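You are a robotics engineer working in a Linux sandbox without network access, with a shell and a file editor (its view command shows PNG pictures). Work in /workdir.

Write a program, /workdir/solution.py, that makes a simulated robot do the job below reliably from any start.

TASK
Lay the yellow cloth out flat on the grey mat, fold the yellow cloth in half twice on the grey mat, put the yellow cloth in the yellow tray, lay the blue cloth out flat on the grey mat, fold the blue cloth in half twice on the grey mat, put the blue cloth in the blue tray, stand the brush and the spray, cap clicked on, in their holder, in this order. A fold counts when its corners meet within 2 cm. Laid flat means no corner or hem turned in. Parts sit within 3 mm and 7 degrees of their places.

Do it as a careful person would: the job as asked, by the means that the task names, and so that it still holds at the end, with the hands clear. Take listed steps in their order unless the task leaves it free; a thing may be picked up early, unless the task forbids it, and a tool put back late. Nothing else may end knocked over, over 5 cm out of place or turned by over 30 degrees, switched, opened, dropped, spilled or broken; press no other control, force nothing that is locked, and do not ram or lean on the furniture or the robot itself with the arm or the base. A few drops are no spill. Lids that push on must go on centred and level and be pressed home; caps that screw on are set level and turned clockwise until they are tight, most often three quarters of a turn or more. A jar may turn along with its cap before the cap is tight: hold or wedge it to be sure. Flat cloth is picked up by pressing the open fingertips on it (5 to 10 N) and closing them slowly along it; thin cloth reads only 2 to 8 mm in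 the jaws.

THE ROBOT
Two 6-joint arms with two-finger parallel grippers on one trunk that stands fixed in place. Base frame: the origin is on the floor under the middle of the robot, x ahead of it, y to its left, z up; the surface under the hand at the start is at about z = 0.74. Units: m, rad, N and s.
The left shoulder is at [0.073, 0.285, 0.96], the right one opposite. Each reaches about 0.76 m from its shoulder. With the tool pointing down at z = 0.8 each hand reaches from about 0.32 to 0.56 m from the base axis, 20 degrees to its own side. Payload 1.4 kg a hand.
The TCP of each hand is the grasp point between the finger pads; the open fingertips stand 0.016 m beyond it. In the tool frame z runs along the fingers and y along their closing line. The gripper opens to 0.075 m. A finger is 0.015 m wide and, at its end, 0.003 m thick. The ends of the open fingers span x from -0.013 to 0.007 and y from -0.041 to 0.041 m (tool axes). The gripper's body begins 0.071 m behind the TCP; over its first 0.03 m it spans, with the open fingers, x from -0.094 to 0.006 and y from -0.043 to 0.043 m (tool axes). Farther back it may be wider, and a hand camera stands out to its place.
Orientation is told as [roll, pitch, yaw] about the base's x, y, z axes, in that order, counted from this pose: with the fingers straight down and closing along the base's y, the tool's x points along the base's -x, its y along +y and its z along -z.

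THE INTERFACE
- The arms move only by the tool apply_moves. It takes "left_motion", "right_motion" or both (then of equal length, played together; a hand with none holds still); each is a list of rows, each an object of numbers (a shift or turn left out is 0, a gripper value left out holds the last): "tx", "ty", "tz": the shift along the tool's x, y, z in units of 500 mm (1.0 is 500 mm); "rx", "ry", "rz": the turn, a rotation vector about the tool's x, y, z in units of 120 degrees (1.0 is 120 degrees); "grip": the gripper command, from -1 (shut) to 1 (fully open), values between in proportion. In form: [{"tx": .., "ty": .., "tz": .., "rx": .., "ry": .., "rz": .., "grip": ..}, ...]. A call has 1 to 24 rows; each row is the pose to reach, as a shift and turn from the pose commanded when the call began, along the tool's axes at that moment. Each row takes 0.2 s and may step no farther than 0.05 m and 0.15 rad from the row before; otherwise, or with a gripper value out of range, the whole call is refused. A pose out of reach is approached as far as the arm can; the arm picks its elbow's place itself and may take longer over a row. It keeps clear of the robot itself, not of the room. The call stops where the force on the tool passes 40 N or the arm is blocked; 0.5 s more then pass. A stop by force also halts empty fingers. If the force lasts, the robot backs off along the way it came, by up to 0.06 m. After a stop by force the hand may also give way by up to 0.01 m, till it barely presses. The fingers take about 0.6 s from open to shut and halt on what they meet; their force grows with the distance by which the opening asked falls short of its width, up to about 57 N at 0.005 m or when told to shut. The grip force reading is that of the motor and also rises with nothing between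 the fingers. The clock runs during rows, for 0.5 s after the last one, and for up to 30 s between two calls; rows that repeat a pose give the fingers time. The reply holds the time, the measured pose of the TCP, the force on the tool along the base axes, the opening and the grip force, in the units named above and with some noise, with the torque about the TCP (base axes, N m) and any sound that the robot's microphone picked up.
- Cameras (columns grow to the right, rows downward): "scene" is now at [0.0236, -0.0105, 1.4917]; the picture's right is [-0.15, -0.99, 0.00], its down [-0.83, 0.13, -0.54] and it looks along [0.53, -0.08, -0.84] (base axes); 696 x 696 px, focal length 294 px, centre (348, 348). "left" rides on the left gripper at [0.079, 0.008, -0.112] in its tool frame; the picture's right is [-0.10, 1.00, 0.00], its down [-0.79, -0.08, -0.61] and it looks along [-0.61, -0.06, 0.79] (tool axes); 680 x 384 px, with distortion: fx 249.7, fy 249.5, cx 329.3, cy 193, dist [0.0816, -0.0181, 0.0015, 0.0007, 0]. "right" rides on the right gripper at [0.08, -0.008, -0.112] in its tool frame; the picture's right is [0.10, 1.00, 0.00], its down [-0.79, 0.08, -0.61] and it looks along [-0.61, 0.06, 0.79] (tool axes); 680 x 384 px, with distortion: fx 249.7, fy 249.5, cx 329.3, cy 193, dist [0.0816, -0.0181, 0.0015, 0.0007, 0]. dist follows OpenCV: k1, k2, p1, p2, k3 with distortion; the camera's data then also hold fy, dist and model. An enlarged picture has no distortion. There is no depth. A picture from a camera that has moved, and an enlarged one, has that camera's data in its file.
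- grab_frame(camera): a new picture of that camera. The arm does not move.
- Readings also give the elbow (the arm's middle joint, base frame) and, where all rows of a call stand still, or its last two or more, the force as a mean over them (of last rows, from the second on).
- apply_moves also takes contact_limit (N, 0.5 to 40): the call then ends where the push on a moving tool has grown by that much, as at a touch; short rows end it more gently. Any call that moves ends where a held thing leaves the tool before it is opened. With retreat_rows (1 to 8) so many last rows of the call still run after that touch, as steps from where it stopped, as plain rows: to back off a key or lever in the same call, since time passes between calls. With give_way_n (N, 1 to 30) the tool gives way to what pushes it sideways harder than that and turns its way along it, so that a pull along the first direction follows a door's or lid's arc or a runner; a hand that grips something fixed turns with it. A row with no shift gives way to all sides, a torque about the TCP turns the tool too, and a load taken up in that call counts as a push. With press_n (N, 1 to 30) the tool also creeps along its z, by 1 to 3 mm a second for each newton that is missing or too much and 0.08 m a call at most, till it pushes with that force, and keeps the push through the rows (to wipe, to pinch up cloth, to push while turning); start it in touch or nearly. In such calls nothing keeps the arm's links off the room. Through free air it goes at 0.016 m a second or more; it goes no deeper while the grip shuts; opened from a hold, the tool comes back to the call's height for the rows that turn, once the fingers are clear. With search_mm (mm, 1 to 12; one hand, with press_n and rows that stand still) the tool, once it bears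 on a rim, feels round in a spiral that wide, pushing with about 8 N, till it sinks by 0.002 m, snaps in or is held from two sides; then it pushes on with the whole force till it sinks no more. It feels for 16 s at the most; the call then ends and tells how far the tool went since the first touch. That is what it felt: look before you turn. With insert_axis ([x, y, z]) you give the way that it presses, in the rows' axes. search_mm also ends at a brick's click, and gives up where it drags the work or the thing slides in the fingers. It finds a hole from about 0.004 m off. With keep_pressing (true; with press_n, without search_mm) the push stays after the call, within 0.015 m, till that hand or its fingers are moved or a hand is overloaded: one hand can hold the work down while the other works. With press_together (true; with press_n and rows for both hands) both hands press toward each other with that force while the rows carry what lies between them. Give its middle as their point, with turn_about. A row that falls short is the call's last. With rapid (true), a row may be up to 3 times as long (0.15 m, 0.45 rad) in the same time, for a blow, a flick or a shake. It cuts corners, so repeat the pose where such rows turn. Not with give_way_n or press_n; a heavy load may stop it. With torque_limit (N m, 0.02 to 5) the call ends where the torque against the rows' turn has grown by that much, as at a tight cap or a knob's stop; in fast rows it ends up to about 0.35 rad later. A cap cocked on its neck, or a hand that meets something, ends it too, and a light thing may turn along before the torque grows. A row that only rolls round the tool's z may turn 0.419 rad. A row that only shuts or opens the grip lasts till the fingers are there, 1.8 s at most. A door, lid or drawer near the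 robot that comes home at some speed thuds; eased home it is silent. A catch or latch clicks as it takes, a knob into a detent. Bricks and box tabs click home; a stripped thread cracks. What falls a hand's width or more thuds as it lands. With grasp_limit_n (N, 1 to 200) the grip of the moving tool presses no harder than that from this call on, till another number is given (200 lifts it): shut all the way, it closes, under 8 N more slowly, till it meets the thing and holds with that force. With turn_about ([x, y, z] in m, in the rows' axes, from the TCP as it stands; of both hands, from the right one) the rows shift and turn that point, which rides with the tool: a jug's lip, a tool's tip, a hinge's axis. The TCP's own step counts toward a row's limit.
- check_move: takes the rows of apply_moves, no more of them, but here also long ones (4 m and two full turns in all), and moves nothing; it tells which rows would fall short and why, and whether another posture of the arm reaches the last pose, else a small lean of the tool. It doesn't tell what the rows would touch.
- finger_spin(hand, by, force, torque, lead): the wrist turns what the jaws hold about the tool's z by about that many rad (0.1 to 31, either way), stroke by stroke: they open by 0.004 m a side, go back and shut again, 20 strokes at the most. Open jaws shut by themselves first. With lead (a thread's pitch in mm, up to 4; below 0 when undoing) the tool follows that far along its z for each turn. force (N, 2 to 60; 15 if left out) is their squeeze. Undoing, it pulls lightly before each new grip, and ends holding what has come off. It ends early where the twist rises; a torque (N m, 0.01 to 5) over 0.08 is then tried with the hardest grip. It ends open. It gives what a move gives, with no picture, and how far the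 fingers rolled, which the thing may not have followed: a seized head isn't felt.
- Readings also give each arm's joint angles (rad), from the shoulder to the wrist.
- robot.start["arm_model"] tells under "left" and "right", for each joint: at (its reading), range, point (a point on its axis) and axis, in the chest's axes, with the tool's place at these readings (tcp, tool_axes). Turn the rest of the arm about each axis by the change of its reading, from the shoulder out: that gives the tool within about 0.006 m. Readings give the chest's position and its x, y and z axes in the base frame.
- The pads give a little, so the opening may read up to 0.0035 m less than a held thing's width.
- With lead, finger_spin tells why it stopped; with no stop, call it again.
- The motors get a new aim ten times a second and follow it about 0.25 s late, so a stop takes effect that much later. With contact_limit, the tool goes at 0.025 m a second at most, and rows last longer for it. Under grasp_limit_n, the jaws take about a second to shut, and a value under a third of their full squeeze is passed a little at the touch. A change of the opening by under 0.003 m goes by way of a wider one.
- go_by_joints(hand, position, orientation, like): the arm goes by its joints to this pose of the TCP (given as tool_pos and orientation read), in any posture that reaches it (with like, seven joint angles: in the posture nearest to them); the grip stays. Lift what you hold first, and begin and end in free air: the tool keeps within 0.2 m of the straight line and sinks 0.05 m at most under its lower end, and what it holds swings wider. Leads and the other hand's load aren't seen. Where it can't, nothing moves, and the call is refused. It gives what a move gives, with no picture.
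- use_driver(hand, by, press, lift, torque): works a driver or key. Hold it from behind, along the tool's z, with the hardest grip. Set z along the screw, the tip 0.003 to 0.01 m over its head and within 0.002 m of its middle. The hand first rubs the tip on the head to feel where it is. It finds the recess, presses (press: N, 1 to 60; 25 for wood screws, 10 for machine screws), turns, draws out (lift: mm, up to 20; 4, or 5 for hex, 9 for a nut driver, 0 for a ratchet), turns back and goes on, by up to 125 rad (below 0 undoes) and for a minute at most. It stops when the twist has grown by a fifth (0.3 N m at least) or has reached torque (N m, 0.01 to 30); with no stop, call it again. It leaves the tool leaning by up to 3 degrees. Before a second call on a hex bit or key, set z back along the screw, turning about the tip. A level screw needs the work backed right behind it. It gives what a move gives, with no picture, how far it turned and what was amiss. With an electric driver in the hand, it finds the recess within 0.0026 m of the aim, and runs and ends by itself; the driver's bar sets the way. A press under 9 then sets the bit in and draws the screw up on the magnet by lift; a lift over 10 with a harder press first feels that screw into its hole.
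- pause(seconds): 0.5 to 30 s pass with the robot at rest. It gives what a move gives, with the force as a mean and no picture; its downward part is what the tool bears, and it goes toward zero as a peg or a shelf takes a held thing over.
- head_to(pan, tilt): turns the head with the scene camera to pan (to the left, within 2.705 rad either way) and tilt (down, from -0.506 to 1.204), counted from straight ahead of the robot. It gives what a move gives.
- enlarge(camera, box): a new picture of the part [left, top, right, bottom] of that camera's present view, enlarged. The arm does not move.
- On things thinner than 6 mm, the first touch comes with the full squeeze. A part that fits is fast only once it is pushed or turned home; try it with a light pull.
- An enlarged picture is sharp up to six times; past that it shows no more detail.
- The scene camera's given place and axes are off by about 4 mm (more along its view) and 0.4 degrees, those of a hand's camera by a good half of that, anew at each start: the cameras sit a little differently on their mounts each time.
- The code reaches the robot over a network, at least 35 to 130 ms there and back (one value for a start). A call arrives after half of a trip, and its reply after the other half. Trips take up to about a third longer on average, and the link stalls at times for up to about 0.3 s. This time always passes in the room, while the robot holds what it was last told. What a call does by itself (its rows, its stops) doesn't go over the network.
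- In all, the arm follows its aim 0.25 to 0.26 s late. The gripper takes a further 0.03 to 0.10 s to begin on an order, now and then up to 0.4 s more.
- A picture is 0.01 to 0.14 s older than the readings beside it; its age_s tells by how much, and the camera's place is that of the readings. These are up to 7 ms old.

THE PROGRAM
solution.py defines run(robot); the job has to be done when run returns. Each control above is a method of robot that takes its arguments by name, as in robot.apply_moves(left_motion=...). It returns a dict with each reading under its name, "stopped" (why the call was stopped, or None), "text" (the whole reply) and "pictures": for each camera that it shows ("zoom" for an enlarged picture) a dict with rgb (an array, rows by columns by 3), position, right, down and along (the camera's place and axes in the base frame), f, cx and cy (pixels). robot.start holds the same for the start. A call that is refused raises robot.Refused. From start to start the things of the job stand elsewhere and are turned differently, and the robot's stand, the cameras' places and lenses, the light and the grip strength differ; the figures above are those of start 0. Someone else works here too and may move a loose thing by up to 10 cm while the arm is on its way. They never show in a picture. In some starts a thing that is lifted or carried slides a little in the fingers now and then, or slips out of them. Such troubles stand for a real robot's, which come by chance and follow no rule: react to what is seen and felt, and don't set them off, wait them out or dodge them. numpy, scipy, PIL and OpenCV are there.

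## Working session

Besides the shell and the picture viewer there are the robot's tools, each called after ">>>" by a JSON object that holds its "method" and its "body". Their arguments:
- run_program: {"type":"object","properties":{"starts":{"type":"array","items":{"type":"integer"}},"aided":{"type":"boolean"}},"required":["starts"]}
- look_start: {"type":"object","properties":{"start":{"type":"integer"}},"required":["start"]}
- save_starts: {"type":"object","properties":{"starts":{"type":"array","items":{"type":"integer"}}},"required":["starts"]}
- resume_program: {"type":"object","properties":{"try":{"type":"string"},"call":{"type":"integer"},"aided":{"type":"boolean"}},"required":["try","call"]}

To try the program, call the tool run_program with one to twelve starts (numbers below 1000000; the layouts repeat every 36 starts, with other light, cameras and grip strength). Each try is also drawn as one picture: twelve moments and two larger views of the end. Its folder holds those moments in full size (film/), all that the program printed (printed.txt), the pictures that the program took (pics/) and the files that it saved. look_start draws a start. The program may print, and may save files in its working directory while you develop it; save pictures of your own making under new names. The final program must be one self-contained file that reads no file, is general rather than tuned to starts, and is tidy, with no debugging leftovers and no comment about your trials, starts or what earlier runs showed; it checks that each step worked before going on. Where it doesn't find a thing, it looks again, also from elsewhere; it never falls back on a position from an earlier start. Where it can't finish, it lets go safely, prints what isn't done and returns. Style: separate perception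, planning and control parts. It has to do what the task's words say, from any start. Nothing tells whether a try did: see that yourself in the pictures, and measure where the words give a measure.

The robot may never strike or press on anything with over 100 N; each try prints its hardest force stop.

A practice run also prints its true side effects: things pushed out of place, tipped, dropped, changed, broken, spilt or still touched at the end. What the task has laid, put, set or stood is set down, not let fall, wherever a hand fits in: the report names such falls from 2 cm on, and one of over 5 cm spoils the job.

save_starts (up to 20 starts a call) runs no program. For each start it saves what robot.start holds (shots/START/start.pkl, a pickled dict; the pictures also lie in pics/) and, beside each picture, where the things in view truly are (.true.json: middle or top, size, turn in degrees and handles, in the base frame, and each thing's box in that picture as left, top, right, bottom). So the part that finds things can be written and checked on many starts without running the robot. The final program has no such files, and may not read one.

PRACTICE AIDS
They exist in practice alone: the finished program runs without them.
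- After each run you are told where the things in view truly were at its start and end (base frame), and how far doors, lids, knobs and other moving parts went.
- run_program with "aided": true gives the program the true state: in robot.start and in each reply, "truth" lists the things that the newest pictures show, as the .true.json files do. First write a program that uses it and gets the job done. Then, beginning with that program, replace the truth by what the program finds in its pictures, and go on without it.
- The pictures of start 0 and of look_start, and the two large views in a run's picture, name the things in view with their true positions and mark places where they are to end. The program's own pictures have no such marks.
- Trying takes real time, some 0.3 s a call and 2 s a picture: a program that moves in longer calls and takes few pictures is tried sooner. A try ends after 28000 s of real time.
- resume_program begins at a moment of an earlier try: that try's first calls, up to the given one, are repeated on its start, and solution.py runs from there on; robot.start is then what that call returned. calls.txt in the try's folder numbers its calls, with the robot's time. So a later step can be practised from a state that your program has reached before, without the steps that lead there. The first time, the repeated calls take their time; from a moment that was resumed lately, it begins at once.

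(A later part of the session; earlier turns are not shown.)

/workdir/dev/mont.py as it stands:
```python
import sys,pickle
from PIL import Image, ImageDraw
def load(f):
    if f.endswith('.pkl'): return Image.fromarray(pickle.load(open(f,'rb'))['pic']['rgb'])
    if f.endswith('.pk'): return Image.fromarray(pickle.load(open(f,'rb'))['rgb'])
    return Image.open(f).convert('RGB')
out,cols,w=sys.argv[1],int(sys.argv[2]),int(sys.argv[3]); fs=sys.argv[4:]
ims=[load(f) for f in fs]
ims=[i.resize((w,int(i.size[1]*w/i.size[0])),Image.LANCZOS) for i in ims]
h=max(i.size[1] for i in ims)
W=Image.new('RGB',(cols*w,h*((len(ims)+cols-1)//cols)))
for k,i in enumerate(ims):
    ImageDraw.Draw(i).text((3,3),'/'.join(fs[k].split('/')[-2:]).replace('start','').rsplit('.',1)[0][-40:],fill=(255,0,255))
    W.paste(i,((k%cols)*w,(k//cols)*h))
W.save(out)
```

View /tmp/a.png

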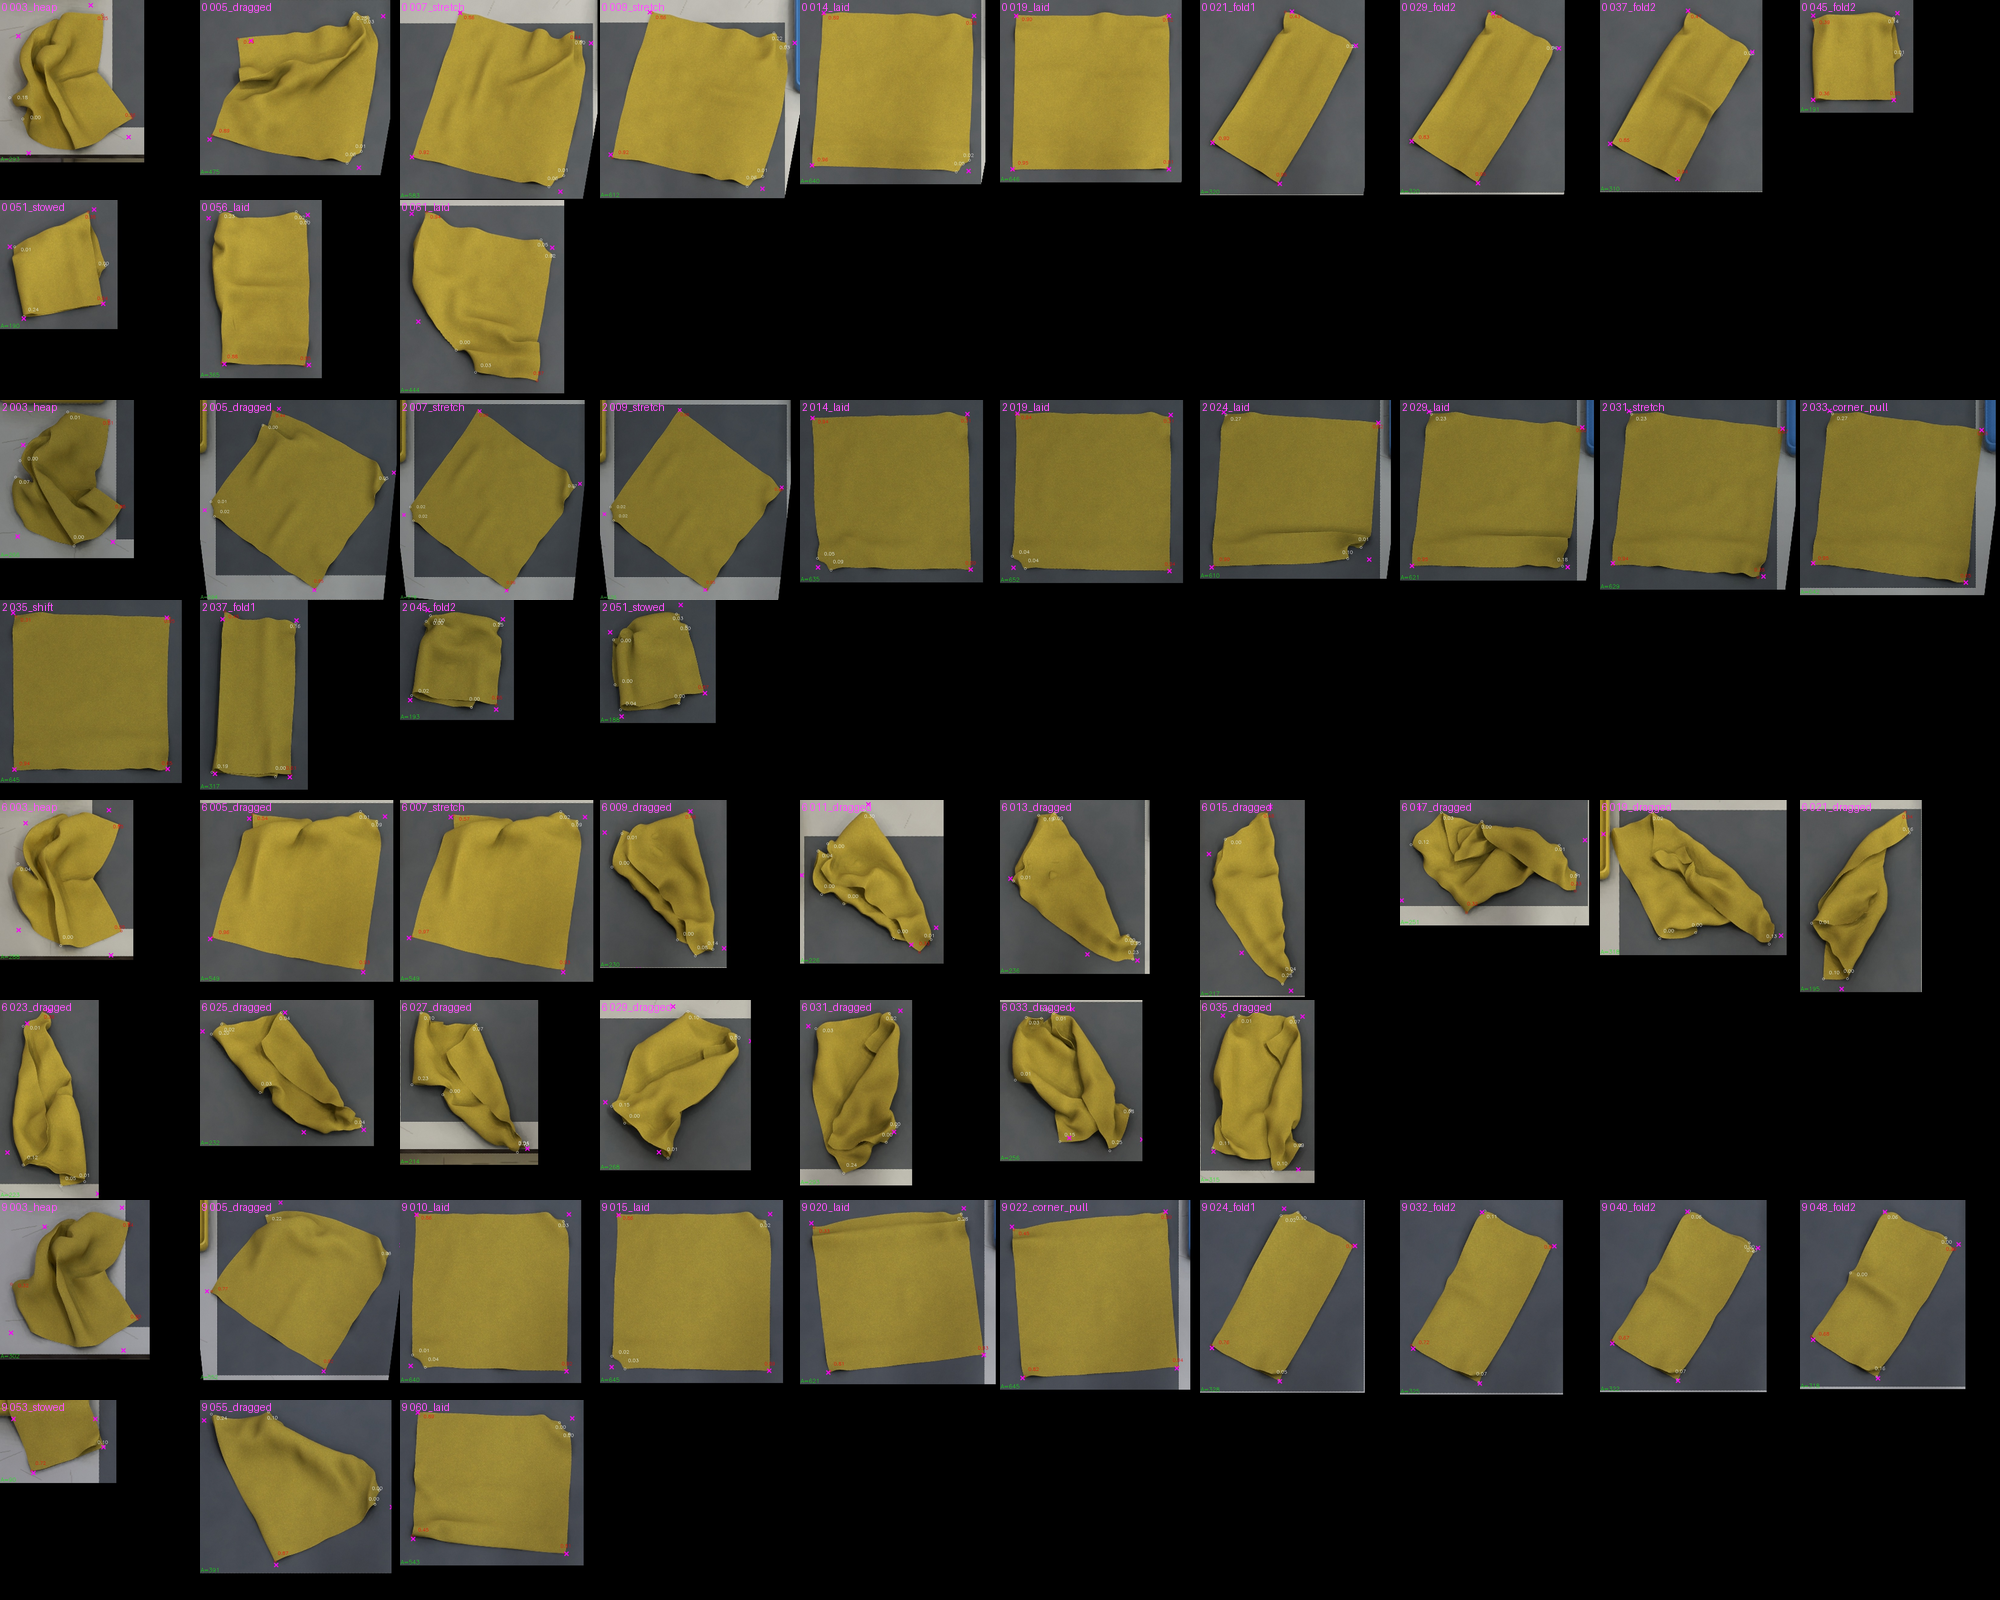

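```bash
cd /workdir && for s in 0 2 9 12 1 4 24 7; do echo "== $s"; awk '/ fold2 /{f=1} /SEEN/{if(f)print substr($0,1,60); f=0} f' runs/024_start$s/log.txt | grep -E "fold2|landed|closed|SEEN" | cut -c1-230; done; sed -n 1,200p dev/dbg.py
```

```text
== 0
 fold2 0.0 {'left': ([0.453, 0.035], 0.7), 'right': ([0.4, -0.058], 0.3)}
 landed l [0.452 0.035] z=-0.8 tilt=-0.4 w=44.8 g=0 F=[-4.  1.  9.] | r [ 0.4   -0.059] z=1.4 tilt=-0.1 w=44.7 g=0 F=[ 4.  2. 13.] t=192.0 #144 miss [[-1.1, -0.2], [-0.2, -0.7]]
 closed l [0.454 0.036] z=-0.6 tilt=-0.0 w=0.2 g=44 F=[ 5.  1. 10.] | r [ 0.402 -0.058] z=1.3 tilt=-0.3 w=2.5 g=43 F=[-3. -3. 12.] t=195.0 #147
 landed l [0.454 0.037] z=-1.8 tilt=-0.2 w=44.7 g=0 F=[ 4. -1. 12.] t=199.7 #153 miss [[1.1, 1.8]]
 closed l [0.456 0.039] z=-1.7 tilt=-0.2 w=0.0 g=44 F=[ 2.  0. 13.] t=202.7 #155
 landed l [0.451 0.039] z=-2.3 tilt=-0.9 w=44.9 g=0 F=[-2.  0. 15.] t=207.4 #160 miss [[-2.3, 3.2]]
 closed l [0.455 0.039] z=-2.4 tilt=-0.4 w=0.0 g=9 F=[ 4.  2. 15.] t=210.3 #162
SEEN yellow fold2 d029 A=320 len [259, 123, 251, 130] cgap [
 fold2 0.0 {'left': ([0.45, 0.034], 0.6), 'right': ([0.395, -0.061], 0.4)}
 landed l [0.449 0.034] z=-0.2 tilt=0.0 w=45.2 g=0 F=[ 8. -2.  7.] | r [ 0.394 -0.061] z=1.3 tilt=-0.1 w=45.3 g=0 F=[ 1. -0. 13.] t=224.8 #175 miss [[-0.8, 0.7], [-1.2, -0.7]]
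 closed l [0.45  0.036] z=1.6 tilt=0.1 w=0.1 g=0 F=[1. 0. 0.] | r [ 0.398 -0.058] z=3.2 tilt=-0.1 w=3.5 g=16 F=[ 0.  0. -0.] t=228.2 #178
 landed l [0.45  0.035] z=-1.8 tilt=-0.3 w=44.6 g=0 F=[-2.  1. 13.] t=231.6 #183 miss [[0.1, 1.6]]
 closed l [0.451 0.036] z=-2.1 tilt=-0.3 w=0.2 g=43 F=[ 2.  2. 14.] t=236.5 #186
 landed l [0.449 0.037] z=-1.8 tilt=-0.4 w=44.6 g=0 F=[ 1. -0. 13.] t=241.9 #192 miss [[-1.0, 3.5]]
 closed l [0.45  0.038] z=-1.9 tilt=-0.3 w=0.0 g=44 F=[ 3.  0. 13.] t=246.0 #195
SEEN yellow fold2 d037 A=310 len [243, 126, 254, 125] cgap [
 fold2 0.0 {'left': ([0.449, 0.031], 0.6), 'right': ([0.394, -0.063], 0.4)}
 landed l [0.447 0.032] z=0.5 tilt=-0.3 w=45.2 g=0 F=[-4.  2.  8.] | r [ 0.394 -0.063] z=1.2 tilt=-0.2 w=45.1 g=0 F=[-2. -2. 13.] t=260.1 #208 miss [[-1.5, 0.7], [-0.3, -0.8]]
 closed l [0.448 0.031] z=0.6 tilt=-0.2 w=2.2 g=23 F=[ 2. -0.  8.] | r [ 0.396 -0.06 ] z=1.3 tilt=-0.4 w=3.1 g=23 F=[-2. -2. 12.] t=263.3 #211
SEEN yellow fold2 d045 A=191 len [133, 144, 139, 139] cgap [
== 2
 fold2 0.0 {'left': ([0.544, 0.096], 0.5), 'right': ([0.541, -0.009], 0.6)}
 landed l [0.54  0.099] z=-0.0 tilt=-1.3 w=60.0 g=0 F=[-9.  2. 11.] | r [ 0.539 -0.01 ] z=0.0 tilt=0.3 w=59.7 g=0 F=[-0. -2. 10.] t=312.1 #228 miss [[-4.7, 2.6], [-2.4, -0.1]]
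 closed l [0.546 0.098] z=-0.4 tilt=-0.1 w=1.4 g=55 F=[-4.  1. 10.] | r [ 0.543 -0.007] z=-0.2 tilt=-0.3 w=3.3 g=7 F=[-6. -4.  8.] t=315.3 #231
SEEN yellow fold2 d045 A=193 len [150, 125, 151, 143] cgap [
== 9
 fold2 0.0 {'left': ([0.499, 0.075], 0.5), 'right': ([0.448, -0.025], 0.5)}
 landed l [0.5   0.076] z=2.5 tilt=0.2 w=49.7 g=0 F=[10. -3.  7.] | r [ 0.442 -0.031] z=-0.8 tilt=0.5 w=49.8 g=0 F=[-2. -2.  9.] t=205.0 #160 miss [[1.0, 1.3], [-6.3, -5.7]]
 closed l [0.493 0.077] z=2.1 tilt=-1.2 w=4.6 g=7 F=[5. 0. 8.] | r [ 0.443 -0.032] z=-1.1 tilt=0.3 w=0.0 g=39 F=[-5. -3.  7.] t=207.9 #163
 landed r [ 0.441 -0.033] z=-1.6 tilt=0.6 w=49.7 g=0 F=[ 2.  2. 12.] t=213.1 #170 miss [[-7.4, -7.8]]
 closed r [ 0.443 -0.034] z=-1.6 tilt=0.3 w=0.2 g=40 F=[-2. -1. 12.] t=216.5 #172
 landed r [ 0.44  -0.032] z=-2.1 tilt=0.1 w=50.2 g=0 F=[-1. -1. 13.] t=222.1 #178 miss [[-8.1, -6.7]]
 closed r [ 0.44  -0.032] z=-2.1 tilt=0.1 w=0.0 g=40 F=[-2. -2. 13.] t=224.9 #180
SEEN yellow fold2 d032 A=325 len [258, 132, 252, 124] cgap [
 fold2 0.0 {'left': ([0.498, 0.077], 0.5), 'right': ([0.448, -0.022], 0.5)}
 landed l [0.495 0.079] z=2.1 tilt=-0.6 w=49.9 g=0 F=[ 3. -0. 11.] | r [ 0.444 -0.025] z=0.5 tilt=0.3 w=49.5 g=0 F=[1. 1. 7.] t=239.3 #193 miss [[-2.6, 2.1], [-4.4, -2.5]]
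 closed l [0.494 0.077] z=2.1 tilt=-1.1 w=4.1 g=10 F=[ 0.  0. 10.] | r [ 0.448 -0.025] z=0.4 tilt=-0.6 w=0.2 g=42 F=[-2. -2.  6.] t=242.2 #196
 landed r [ 0.441 -0.027] z=-1.1 tilt=0.6 w=49.9 g=0 F=[-3. -1.  9.] t=247.3 #203 miss [[-7.6, -4.9]]
 closed r [ 0.442 -0.028] z=-1.6 tilt=0.2 w=0.0 g=41 F=[-1. -2.  9.] t=250.8 #205
 landed r [ 0.443 -0.027] z=-1.4 tilt=-0.1 w=50.0 g=0 F=[-5. -2. 13.] t=256.1 #211 miss [[-5.6, -4.9]]
 closed r [ 0.451 -0.03 ] z=-2.0 tilt=-1.5 w=0.0 g=41 F=[-1. -2. 12.] t=260.2 #213
SEEN yellow fold2 d040 A=322 len [256, 131, 250, 124] cgap [
 fold2 0.0 {'left': ([0.498, 0.077], 0.5), 'right': ([0.445, -0.02], 0.5)}
 landed l [0.496 0.079] z=1.9 tilt=-0.3 w=49.3 g=0 F=[-7.  2.  9.] | r [ 0.442 -0.024] z=0.4 tilt=-0.2 w=50.1 g=0 F=[3. 3. 6.] t=275.3 #226 miss [[-2.1, 1.3], [-3.1, -3.6]]
 closed l [0.492 0.079] z=2.0 tilt=-1.1 w=4.2 g=9 F=[ 6. -1.  9.] | r [ 0.445 -0.024] z=0.2 tilt=-0.8 w=0.0 g=42 F=[-2. -2.  7.] t=278.2 #229
 landed r [ 0.441 -0.024] z=-0.5 tilt=0.4 w=50.4 g=0 F=[ 1.  1. 11.] t=283.2 #236 miss [[-4.6, -4.4]]
 closed r [ 0.448 -0.026] z=-0.6 tilt=-1.0 w=0.2 g=42 F=[-5. -4. 10.] t=286.2 #238
 landed r [ 0.439 -0.026] z=-1.8 tilt=0.1 w=49.9 g=0 F=[ 1.  0. 14.] t=291.3 #244 miss [[-6.1, -6.2]]
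 closed r [ 0.439 -0.027] z=-2.1 tilt=0.3 w=0.1 g=38 F=[-3. -2. 14.] t=295.0 #246
SEEN yellow fold2 d048 A=318 len [258, 133, 242, 124] cgap [
== 12
 fold2 0.0 {'left': ([0.459, 0.091], 0.3), 'right': ([0.4, -0.012], 0.6)}
 landed l [0.458 0.091] z=0.6 tilt=-0.2 w=74.9 g=0 F=[-6.  4. 11.] | r [ 0.398 -0.011] z=0.3 tilt=0.3 w=74.7 g=0 F=[-3. -3. 12.] t=331.9 #240 miss [[-0.8, -0.1], [-1.9, 0.7]]
 closed l [0.459 0.09 ] z=0.4 tilt=-0.1 w=2.6 g=60 F=[-1.  1. 10.] | r [ 0.4   -0.009] z=0.6 tilt=0.3 w=2.1 g=59 F=[-2. -2. 10.] t=335.0 #243
SEEN yellow fold2 d049 A=186 len [124, 141, 149, 139] cgap [
== 1
 fold2 0.0 {'left': ([0.419, 0.11], 0.3), 'right': ([0.465, 0.015], 0.7)}
 landed l [0.419 0.111] z=1.2 tilt=-0.2 w=49.3 g=0 F=[-2.  2. 11.] | r [0.465 0.014] z=0.9 tilt=0.4 w=49.7 g=0 F=[6. 1. 9.] t=146.9 #112 miss [[-0.4, 1.3], [-0.4, -0.2]]
 closed l [0.418 0.109] z=1.2 tilt=-0.3 w=2.3 g=9 F=[-2.  1. 11.] | r [0.471 0.02 ] z=0.1 tilt=-1.6 w=2.2 g=9 F=[1. 0. 9.] t=149.9 #115
SEEN blue fold2 d022 A=204 len [203, 223, 117, 118] cgap [0,
== 4
 fold2 0.0 {'left': ([0.502, 0.028], 0.3), 'right': ([0.527, -0.074], 0.7)}
 landed l [0.501 0.028] z=0.1 tilt=-0.0 w=39.7 g=0 F=[ 4. -2. 12.] | r [ 0.526 -0.076] z=-1.7 tilt=0.1 w=39.7 g=0 F=[-4. -0.  9.] t=142.1 #109 miss [[-1.3, -0.3], [-1.3, -1.4]]
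 closed l [0.504 0.026] z=3.2 tilt=0.2 w=1.6 g=35 F=[ 3. -2.  0.] | r [ 0.527 -0.075] z=2.3 tilt=-0.1 w=0.3 g=0 F=[ 1. -0.  0.] t=145.0 #112
 landed r [ 0.527 -0.075] z=-2.7 tilt=0.3 w=40.1 g=0 F=[ 2. -0. 13.] t=149.7 #119 miss [[-0.3, -0.8]]
 closed r [ 0.528 -0.078] z=-2.6 tilt=0.4 w=0.1 g=5 F=[-4. -2. 13.] t=153.2 #121
 landed r [ 0.525 -0.08 ] z=-2.7 tilt=0.2 w=40.2 g=0 F=[ 3.  1. 12.] t=158.2 #127 miss [[-1.5, -5.6]]
 closed r [ 0.526 -0.078] z=2.2 tilt=-0.2 w=0.0 g=0 F=[1. 0. 0.] t=161.0 #129
SEEN blue fold2 d022 A=315 len [118, 260, 133, 252] cgap [5,
== 24
 fold2 -69.0 {'left': ([0.52, 0.071], 0.5), 'right': ([0.521, -0.037], 0.5)}
 landed l [0.515 0.073] z=-2.3 tilt=-0.5 w=60.2 g=0 F=[ 5. -2.  7.] | r [ 0.519 -0.039] z=-0.5 tilt=0.0 w=60.6 g=0 F=[-5. -3.  8.] t=267.3 #197 miss [[-4.8, 2.8], [-1.4, -1.4]]
 closed l [0.517 0.074] z=-2.8 tilt=-0.1 w=1.9 g=57 F=[-4.  1.  6.] | r [ 0.522 -0.036] z=-0.2 tilt=-0.2 w=1.7 g=57 F=[-5. -2.  8.] t=270.4 #200
SEEN blue fold2 d038 A=173 len [151, 118, 121, 147] cgap [25
== 7
 fold2 0.0 {'left': ([0.458, 0.04], 0.5), 'right': ([0.504, -0.063], 0.5)}
 landed l [0.458 0.042] z=2.5 tilt=0.2 w=44.7 g=0 F=[-1.  1. 11.] | r [ 0.503 -0.064] z=-0.9 tilt=0.3 w=44.9 g=0 F=[-5. -2.  8.] t=122.4 #95 miss [[0.1, 1.7], [-1.4, -1.3]]
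 closed l [0.459 0.038] z=2.5 tilt=-0.0 w=2.0 g=59 F=[ 2. -1. 12.] | r [ 0.503 -0.064] z=-1.2 tilt=0.5 w=0.0 g=45 F=[-4. -2. 10.] t=127.0 #98
 landed r [ 0.503 -0.064] z=-1.7 tilt=0.2 w=44.7 g=0 F=[-7. -3. 13.] t=132.4 #105 miss [[-1.0, -1.0]]
 closed r [ 0.503 -0.065] z=-1.6 tilt=0.3 w=0.0 g=43 F=[ 1. -0. 12.] t=135.2 #107
 landed r [ 0.5   -0.066] z=-1.6 tilt=0.7 w=44.4 g=0 F=[-7. -2. 15.] t=140.3 #113 miss [[-3.8, -3.3]]
 closed r [ 0.502 -0.065] z=-2.0 tilt=0.7 w=0.1 g=41 F=[-2. -2. 14.] t=142.9 #115
SEEN blue fold2 d020 A=316 len [118, 255, 135, 241] cgap [1,
 fold2 0.0 {'left': ([0.453, 0.04], 0.5), 'right': ([0.502, -0.063], 0.5)}
 landed l [0.45  0.045] z=2.0 tilt=0.1 w=44.8 g=0 F=[ 4. -3.  8.] | r [ 0.5   -0.065] z=0.2 tilt=0.3 w=44.9 g=0 F=[-9. -3.  8.] t=374.2 #286 miss [[-3.2, 4.5], [-2.1, -2.2]]
 closed l [0.45  0.046] z=1.3 tilt=-0.1 w=1.5 g=43 F=[-4.  2.  8.] | r [ 0.492 -0.068] z=0.3 tilt=2.1 w=0.0 g=1 F=[-1.  1.  8.] t=377.1 #289
 landed r [ 0.5   -0.064] z=-0.0 tilt=0.0 w=44.3 g=0 F=[ 8.  3. 10.] t=382.2 #296 miss [[-1.6, -1.3]]
 closed r [ 0.489 -0.068] z=-0.4 tilt=2.5 w=0.0 g=45 F=[-0. -1. 12.] t=385.4 #298
 landed r [ 0.499 -0.065] z=-0.3 tilt=-0.2 w=44.6 g=0 F=[ 8.  3. 11.] t=390.5 #304 miss [[-3.1, -1.5]]
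 closed r [ 0.487 -0.069] z=-1.6 tilt=2.3 w=0.0 g=45 F=[ 4.  2. 13.] t=394.6 #306
SEEN blue fold2 d058 A=318 len [124, 252, 133, 249] cgap [2,

import pickle as _pk, time as _time, os as _os
np.set_printoptions(precision=4, suppress=True, linewidth=200)
_T0 = _time.time()
def DBG(*a):
    with open('log.txt', 'a') as f: print(*a, file=f)
_N = [0]
def SAVE(name, obj):
    _N[0] += 1
    if isinstance(obj, np.ndarray):
        cv2.imwrite(f'd{_N[0]:03d}_{name}.jpg', obj[..., ::-1] if obj.ndim == 3 else obj, [1, 92])
    else:
        d = {k: ((v.p, v.R) if isinstance(v, Pose) else v) for k, v in obj.__dict__.items()}
        _pk.dump(d, open(f'd{_N[0]:03d}_{name}.pk', 'wb'))
def LOAD(f):
    v = View.__new__(View); d = _pk.load(open(f, 'rb'))
    v.__dict__.update({k: (Pose(*x) if isinstance(x, tuple) else x) for k, x in d.items()}); return v
_call = Motion.call
_CALLS = [0]
def _logged(self, name, **k):
    t0 = self.reply['time_s']; r = _call(self, name, **k); _CALLS[0] += 1
    n = len(k.get('left_motion', k.get('right_motion', [])))
    with open('texts.txt', 'a') as f: print(f'#{_CALLS[0]} {name} rows={n} dt={r.get("time_s", t0) - t0:.1f}', ' | '.join(l for l in r['text'].split('\n') if not any(w in l for w in ('elbow', 'chest', 'torque:', 'head pan', 'orientation'))) if name == 'apply_moves' else '', file=f)
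    cut = r.get('stopped') or next((key + ' ' + str(r[key]) for key in r if 'out of reach' in key), None)
    extra = [l for l in r['text'].split('\n') if ('sound' in l or 'leant' in l or 'heard' in l)]
    if cut or extra: DBG('   !', _CALLS[0], name, cut, extra)
    if 'truth' in r: self.truth = {**getattr(self, 'truth', {}), **{t['name']: t for t in r['truth']}}
    return r
Motion.call = _logged
def NOW(m): return f"[#{_CALLS[0]} t={m.reply['time_s']} real={_time.time()-_T0:.0f}]"
def DRAW(cloth, marks=(), scale=2):
    im = cv2.resize(cloth.top, None, fx=scale, fy=scale, interpolation=cv2.INTER_CUBIC)
    P = lambda p: tuple(int(v) for v in np.round((cloth.grid.pixel(p) + 0.5) * scale - 0.5))
    for c in cloth.corners:
        col = (255, 0, 0) if c.quality > 0.3 else (255, 255, 255)
        cv2.circle(im, P(c.place), 4, col, 1)
        cv2.putText(im, f'{c.quality:.2f}', P(c.place + 0.012 * c.inward), 0, 0.5, col, 1)
    for p in marks: cv2.drawMarker(im, P(p), (255, 0, 255), 1, 12, 2)
    cv2.putText(im, f'A={cloth.area*1e4:.0f}', (2, im.shape[0] - 5), 0, 0.6, (0, 255, 0), 1)
    n = max(im.shape[:2] + (330 * scale,)); out = np.zeros((n, n, 3), np.uint8); out[:im.shape[0], :im.shape[1]] = im
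    return out
def STATE(m, hs=('right',)):
    def tipz(h): p = m.pose(h); return round(((p.tip[2] - TABLE) - 0.005 * abs(p.R[2, 0])) * 1e3, 1)
    return ' | '.join(f"{h[0]} {m.pose(h).tip[:2].round(3)} z={tipz(h)} tilt={np.degrees(m.pose(h).R[2,1]):.1f} w={m.width(h)*1e3:.1f} g={m.reply[h+'_gripper_force']:.0f} F={m.force(h).round(0)}" for h in hs) + f" t={m.reply['time_s']} #{_CALLS[0]}"
_NAMES = {'brush': 'dust brush', 'spray': 'screen spray', 'cap': 'spray cap'}
def TRUTH(hand, b):
    T = getattr(hand.motion, 'truth', {}); t = T.get(_NAMES[b.kind.name])
    if not t or 'grey mat' not in T: return (b.foot - [0, 0, TABLE]).round(4).tolist()
    c = np.array(t['centre']) + np.r_[hand.room.mat.middle - T['grey mat']['top'][:2], 0]
    return f"err{((b.foot + b.axis * t['size'][2] / 2 - c) * 1e3).round(1).tolist()} tilt{t.get('tilt')}"
def SIGHT(hand, view, body, seen, tag='sight'):
    im = view.rgb.copy()
    for b, col in ((body, (0, 255, 0)), (seen, (255, 0, 255))):
        for p in view.project(silhouette(b.kind, b.foot, b.axis, view.pose.p)) if b else (): cv2.circle(im, tuple(np.round(np.clip(p, -9, 999)).astype(int).tolist()), 2, col, -1)
    SAVE(f'{tag}_{body.kind.name}', im); SAVE(f'{tag}_{body.kind.name}', view)
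    DBG(' ', tag, body.kind.name, 'expected', TRUTH(hand, body), 'seen', seen and (((seen.foot - body.foot) * 1e3).round(1).tolist(), TRUTH(hand, seen), round(float(likeness(view, item_mask(view, body.kind.colour), body.kind, seen.foot, seen.axis)), 2)))

PHOTOS = {'keep': (), 'air': False}
def SNAP(hands, hs, label):
    if label not in PHOTOS['keep']: return
    ims = []
    for h in hs:
        im = cv2.resize(hands.cameras.enlarged(h, [235, 75, 435, 188]).rgb, (400, 226), interpolation=cv2.INTER_AREA); im = np.clip(im.astype(np.float32) ** 0.8 * 3.3, 0, 255).astype(np.uint8)
        cv2.putText(im, f'{h[0]} {label} w={hands.motion.width(h)*1e3:.1f}', (3, 216), 0, 0.55, (255, 0, 255), 2); ims.append(im)
    SAVE('snap_' + label, np.vstack(ims))
def AIR(hands):
    if PHOTOS['air']: SAVE('air', hands.cameras.scene([hands.motion.pose(h).tip[:2] for h in HANDS], 0.05, 0.10).rgb)
def SEEN(job, name):
    cl, q = job.cloth, job.quad
    if cl is None: DBG('SEEN', name, None); return
    SAVE(name, cl.view); SAVE(name, DRAW(cl, q.corners))
    tips = [round(max((c.square for c in cl.corners if norm(c.place - k) < 0.016), default=0.0), 1) for k in q.corners]
    DBG('SEEN', job.colour, name, f'd{_N[0]:03d} A={cl.area*1e4:.0f} len', (q.lengths * 1e3).round().astype(int).tolist(), 'cgap', (q.corner_gaps * 1e3).round().astype(int).tolist(), 'hgap', int(q.hem_gaps.max() * 1e3), 'tips', tips, 'over', round(overhang(job.room.mat, cl.outline) * 1e3), NOW(job.hands.motion))
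```

```bash
cd /workdir && python3 dev/mont.py /tmp/a.png 2 1000 runs/024_start0/d022_snap_landed.jpg runs/024_start0/d023_snap_closed.jpg runs/024_start0/d024_snap_landed.jpg runs/024_start0/d025_snap_closed.jpg runs/024_start0/d038_snap_landed.jpg runs/024_start0/d039_snap_closed.jpg runs/024_start0/d040_snap_lifted.jpg runs/024_start0/d042_snap_down.jpg runs/024_start0/d047_snap_closed.jpg runs/024_start0/d041_air.jpg
```

```text
(no output)
```

View /tmp/a.png

```text
read_image /tmp/a.png failed: ret.returncode=1, ret.stderr=b'convert: the picture is 2000x5650 pixels; each side may be at most 4096\n'
```

```bash
cd /workdir && python3 dev/mont.py /tmp/a.png 5 400 runs/024_start0/d022_snap_landed.jpg runs/024_start0/d023_snap_closed.jpg runs/024_start0/d024_snap_landed.jpg runs/024_start0/d025_snap_closed.jpg runs/024_start0/d038_snap_landed.jpg runs/024_start0/d039_snap_closed.jpg runs/024_start0/d040_snap_lifted.jpg runs/024_start0/d042_snap_down.jpg runs/024_start0/d047_snap_closed.jpg runs/024_start0/d041_air.jpg
```

```text
(no output)
```

View /tmp/a.png

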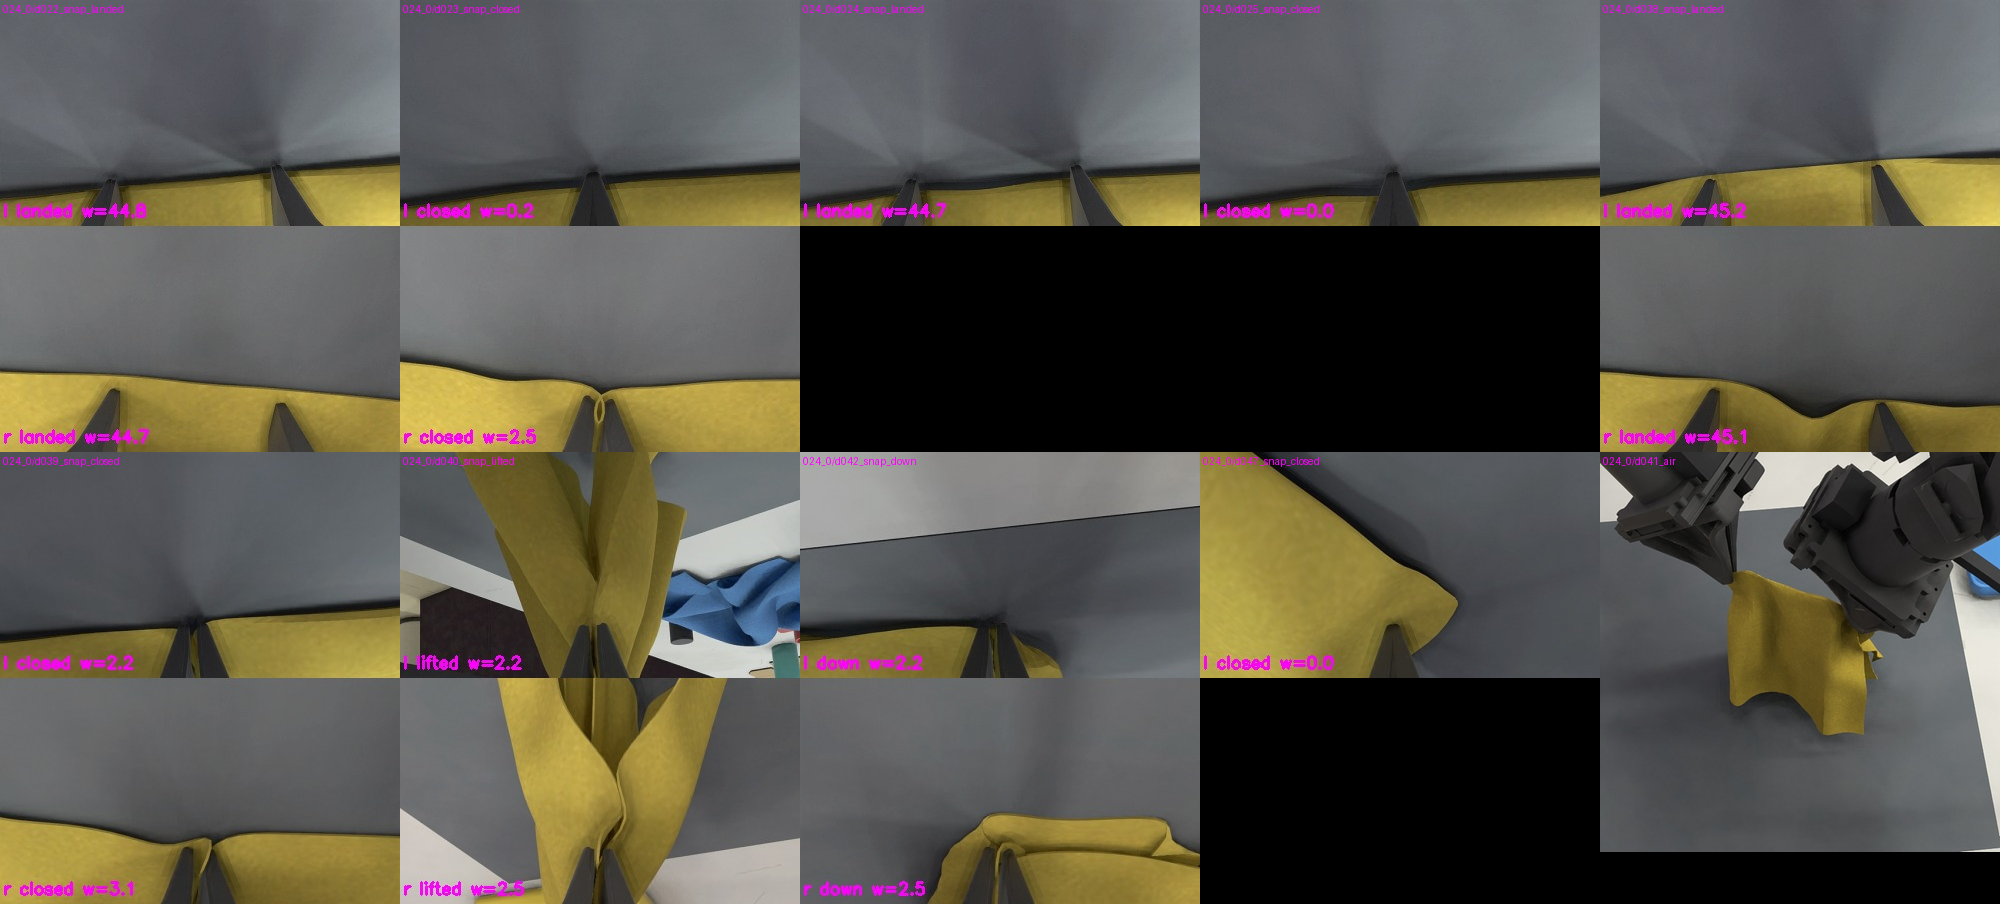

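```bash
cd /workdir && for s in 0 2 9 12 1 24; do echo "== $s"; awk '/FORCED quartered/{f=1} /SEEN/{if(f)print substr($0,1,60); f=0} f' runs/024_start$s/log.txt | grep -E "landed|closed|SEEN|carried" | cut -c1-200; done; cat > dev/pk2jpg.py <<'E'
import sys,pickle,cv2
for f in sys.argv[1:]:
    d=pickle.load(open(f,'rb')); cv2.imwrite(f[:-3]+'_raw.jpg',d['rgb'][...,::-1])
E
python3 dev/pk2jpg.py runs/024_start{1,24}/d*_tray.pk runs/024_start{0,1,24,12,2}/d*_fold2.pk; ls runs/024_start1 runs/024_start24 runs/024_start12 runs/024_start2| grep -E "snap|raw|air" | tr '\n' ' '
```

```text
== 0
 landed l [0.463 0.121] z=2.9 tilt=3.4 w=40.1 g=0 F=[ 6. -1.  8.] t=287.0 #236 miss [[0.5, -1.3]]
 closed l [0.452 0.11 ] z=1.7 tilt=3.7 w=0.0 g=38 F=[ 4. -1.  8.] t=289.2 #237
 landed l [0.46  0.121] z=1.4 tilt=3.0 w=39.8 g=0 F=[ 2. -0. 12.] t=294.1 #243 miss [[-2.1, -1.3]]
 closed l [0.449 0.109] z=0.1 tilt=3.0 w=0.0 g=42 F=[ 1.  2. 12.] t=296.3 #244
 landed l [0.459 0.121] z=-0.4 tilt=2.3 w=39.9 g=0 F=[ 1. -0. 17.] t=301.1 #249 miss [[-2.9, -0.5]]
 closed l [0.447 0.108] z=-0.8 tilt=2.8 w=0.2 g=44 F=[ 3. -1. 16.] t=303.3 #250
SEEN yellow stowed d051 A=190 len [133, 156, 152, 121] cgap 
== 2
 landed l [0.582 0.204] z=3.8 tilt=3.4 w=39.7 g=0 F=[ 1. -0. 13.] t=338.7 #256 miss [[0.6, -0.9]]
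 closed l [0.57  0.194] z=2.5 tilt=4.0 w=0.2 g=42 F=[ 3.  1. 12.] t=341.4 #257
 landed l [0.579 0.205] z=1.2 tilt=2.5 w=39.7 g=0 F=[ 4. -1. 15.] t=346.1 #262 miss [[-2.4, -0.2]]
 closed l [0.566 0.194] z=0.1 tilt=2.7 w=0.0 g=41 F=[ 3.  0. 16.] t=348.3 #263
 landed l [0.579 0.204] z=-0.9 tilt=2.8 w=39.9 g=0 F=[-5.  1. 17.] t=353.9 #269 miss [[-2.3, -1.4]]
 closed l [0.563 0.192] z=-1.8 tilt=2.1 w=0.0 g=42 F=[ 2.  1. 17.] t=356.1 #270
SEEN yellow stowed d051 A=188 len [143, 151, 125, 140] cgap 
== 9
 landed l [0.59  0.025] z=3.6 tilt=2.9 w=40.2 g=0 F=[-7.  5. 11.] t=308.9 #259 miss [[-0.6, 0.2]]
 closed l [0.583 0.019] z=2.7 tilt=3.9 w=1.9 g=54 F=[ 4.  2. 11.] t=311.1 #260
 carried l [0.675 0.377] z=16.9 tilt=25.8 w=1.9 g=54 F=[10. -1. -1.] t=318.5 #263
SEEN yellow stowed d053 A=90 len [123, 48, 135, 95] cgap [4,
== 12
 landed l [0.494 0.177] z=3.8 tilt=3.4 w=39.8 g=0 F=[ 4. -2.  9.] t=359.1 #267 miss [[1.6, -1.7]]
 closed l [0.482 0.167] z=2.7 tilt=4.0 w=0.1 g=45 F=[ 3. -0.  7.] t=361.4 #268
 landed l [0.493 0.178] z=3.1 tilt=3.6 w=40.1 g=0 F=[ 6. -3. 11.] t=366.4 #274 miss [[0.5, -0.5]]
 closed l [0.48  0.167] z=1.7 tilt=3.5 w=0.0 g=44 F=[ 4. -0. 11.] t=368.7 #275
 landed l [0.491 0.177] z=2.3 tilt=3.0 w=40.1 g=0 F=[ 6. -2. 14.] t=374.1 #281 miss [[-1.3, -1.6]]
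 closed l [0.479 0.167] z=0.9 tilt=3.3 w=0.0 g=46 F=[ 1. -0. 13.] t=376.4 #282
SEEN yellow stowed d055 A=192 len [141, 145, 146, 132] cgap 
== 1
 landed r [0.443 0.018] z=2.0 tilt=-3.1 w=39.7 g=0 F=[ 1.  0. 10.] t=173.3 #139 miss [[-0.6, 0.3]]
 closed r [0.435 0.026] z=0.9 tilt=-3.6 w=3.2 g=29 F=[ 1.  0. 10.] t=175.5 #140
 carried r [ 0.612 -0.199] z=17.7 tilt=-12.7 w=2.6 g=27 F=[-14.  -2.   2.] t=180.8 #142
SEEN stowed None
== 24
 landed r [ 0.565 -0.034] z=1.2 tilt=-3.6 w=39.8 g=0 F=[-8. -5.  9.] t=294.4 #224 miss [[-0.6, -1.6]]
 closed r [ 0.558 -0.025] z=0.8 tilt=-4.6 w=1.9 g=58 F=[ 3. -0.  8.] t=296.6 #225
 carried r [ 0.717 -0.312] z=15.2 tilt=-26.8 w=1.9 g=57 F=[-16.  -1.   3.] t=303.1 #228
SEEN stowed None
d006_air.jpg d007_snap_top.jpg d008_snap_spread.jpg d015_snap_landed.jpg d016_snap_closed.jpg d017_snap_lifted.jpg d018_air.jpg d019_snap_down.jpg d020_snap_free.jpg d021_fold2_raw.jpg d024_snap_closed.jpg d025_snap_down.jpg d026_tray_raw.jpg d037_air.jpg d038_snap_top.jpg d039_snap_spread.jpg d042_air.jpg d043_snap_top.jpg d044_snap_spread.jpg d006_air.jpg d007_snap_top.jpg d008_snap_spread.jpg d011_air.jpg d012_snap_top.jpg d013_snap_spread.jpg d016_air.jpg d017_snap_top.jpg d018_snap_spread.jpg d021_air.jpg d022_snap_top.jpg d023_snap_spread.jpg d028_air.jpg d029_snap_top.jpg d030_snap_spread.jpg d035_air.jpg d036_snap_top.jpg d037_snap_spread.jpg d042_snap_landed.jpg d043_snap_closed.jpg d044_snap_lifted.jpg d045_air.jpg d046_snap_down.jpg d047_snap_free.jpg d048_fold2_raw.jpg d051_snap_closed.jpg d052_snap_closed.jpg d053_snap_closed.jpg d010_air.jpg d011_snap_top.jpg d012_snap_spread.jpg d015_air.jpg d016_snap_top.jpg d017_snap_spread.jpg d020_air.jpg d021_snap_top.jpg d022_snap_spread.jpg d025_air.jpg d026_snap_top.jpg d027_snap_spread.jpg d038_snap_landed.jpg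 d039_snap_closed.jpg d040_snap_lifted.jpg d041_air.jpg d042_snap_down.jpg d043_snap_free.jpg d044_fold2_raw.jpg d047_snap_closed.jpg d048_snap_closed.jpg d049_snap_closed.jpg d006_air.jpg d007_snap_top.jpg d008_snap_spread.jpg d013_air.jpg d014_snap_top.jpg d015_snap_spread.jpg d020_air.jpg d021_snap_top.jpg d022_snap_spread.jpg d031_snap_landed.jpg d032_snap_closed.jpg d033_snap_lifted.jpg d034_air.jpg d035_snap_down.jpg d036_snap_free.jpg d037_fold2_raw.jpg d040_snap_closed.jpg d041_snap_down.jpg d042_tray_raw.jpg 
```

```bash
cd /workdir && R=runs/024_start; python3 dev/mont.py /tmp/a.png 6 330 ${R}1/d015_snap_landed.jpg ${R}1/d016_snap_closed.jpg ${R}1/d017_snap_lifted.jpg ${R}1/d018_air.jpg ${R}1/d021_fold2_raw.jpg ${R}1/d026_tray_raw.jpg ${R}24/d031_snap_landed.jpg ${R}24/d032_snap_closed.jpg ${R}24/d033_snap_lifted.jpg ${R}24/d034_air.jpg ${R}24/d037_fold2_raw.jpg ${R}24/d042_tray_raw.jpg ${R}12/d042_snap_landed.jpg ${R}12/d043_snap_closed.jpg ${R}12/d044_snap_lifted.jpg ${R}12/d045_air.jpg ${R}12/d048_fold2_raw.jpg ${R}0/d044_fold2_raw.jpg ${R}2/d038_snap_landed.jpg ${R}2/d039_snap_closed.jpg ${R}2/d040_snap_lifted.jpg ${R}2/d041_air.jpg ${R}2/d044_fold2_raw.jpg ${R}2/d042_snap_down.jpg
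```

```text
(no output)
```

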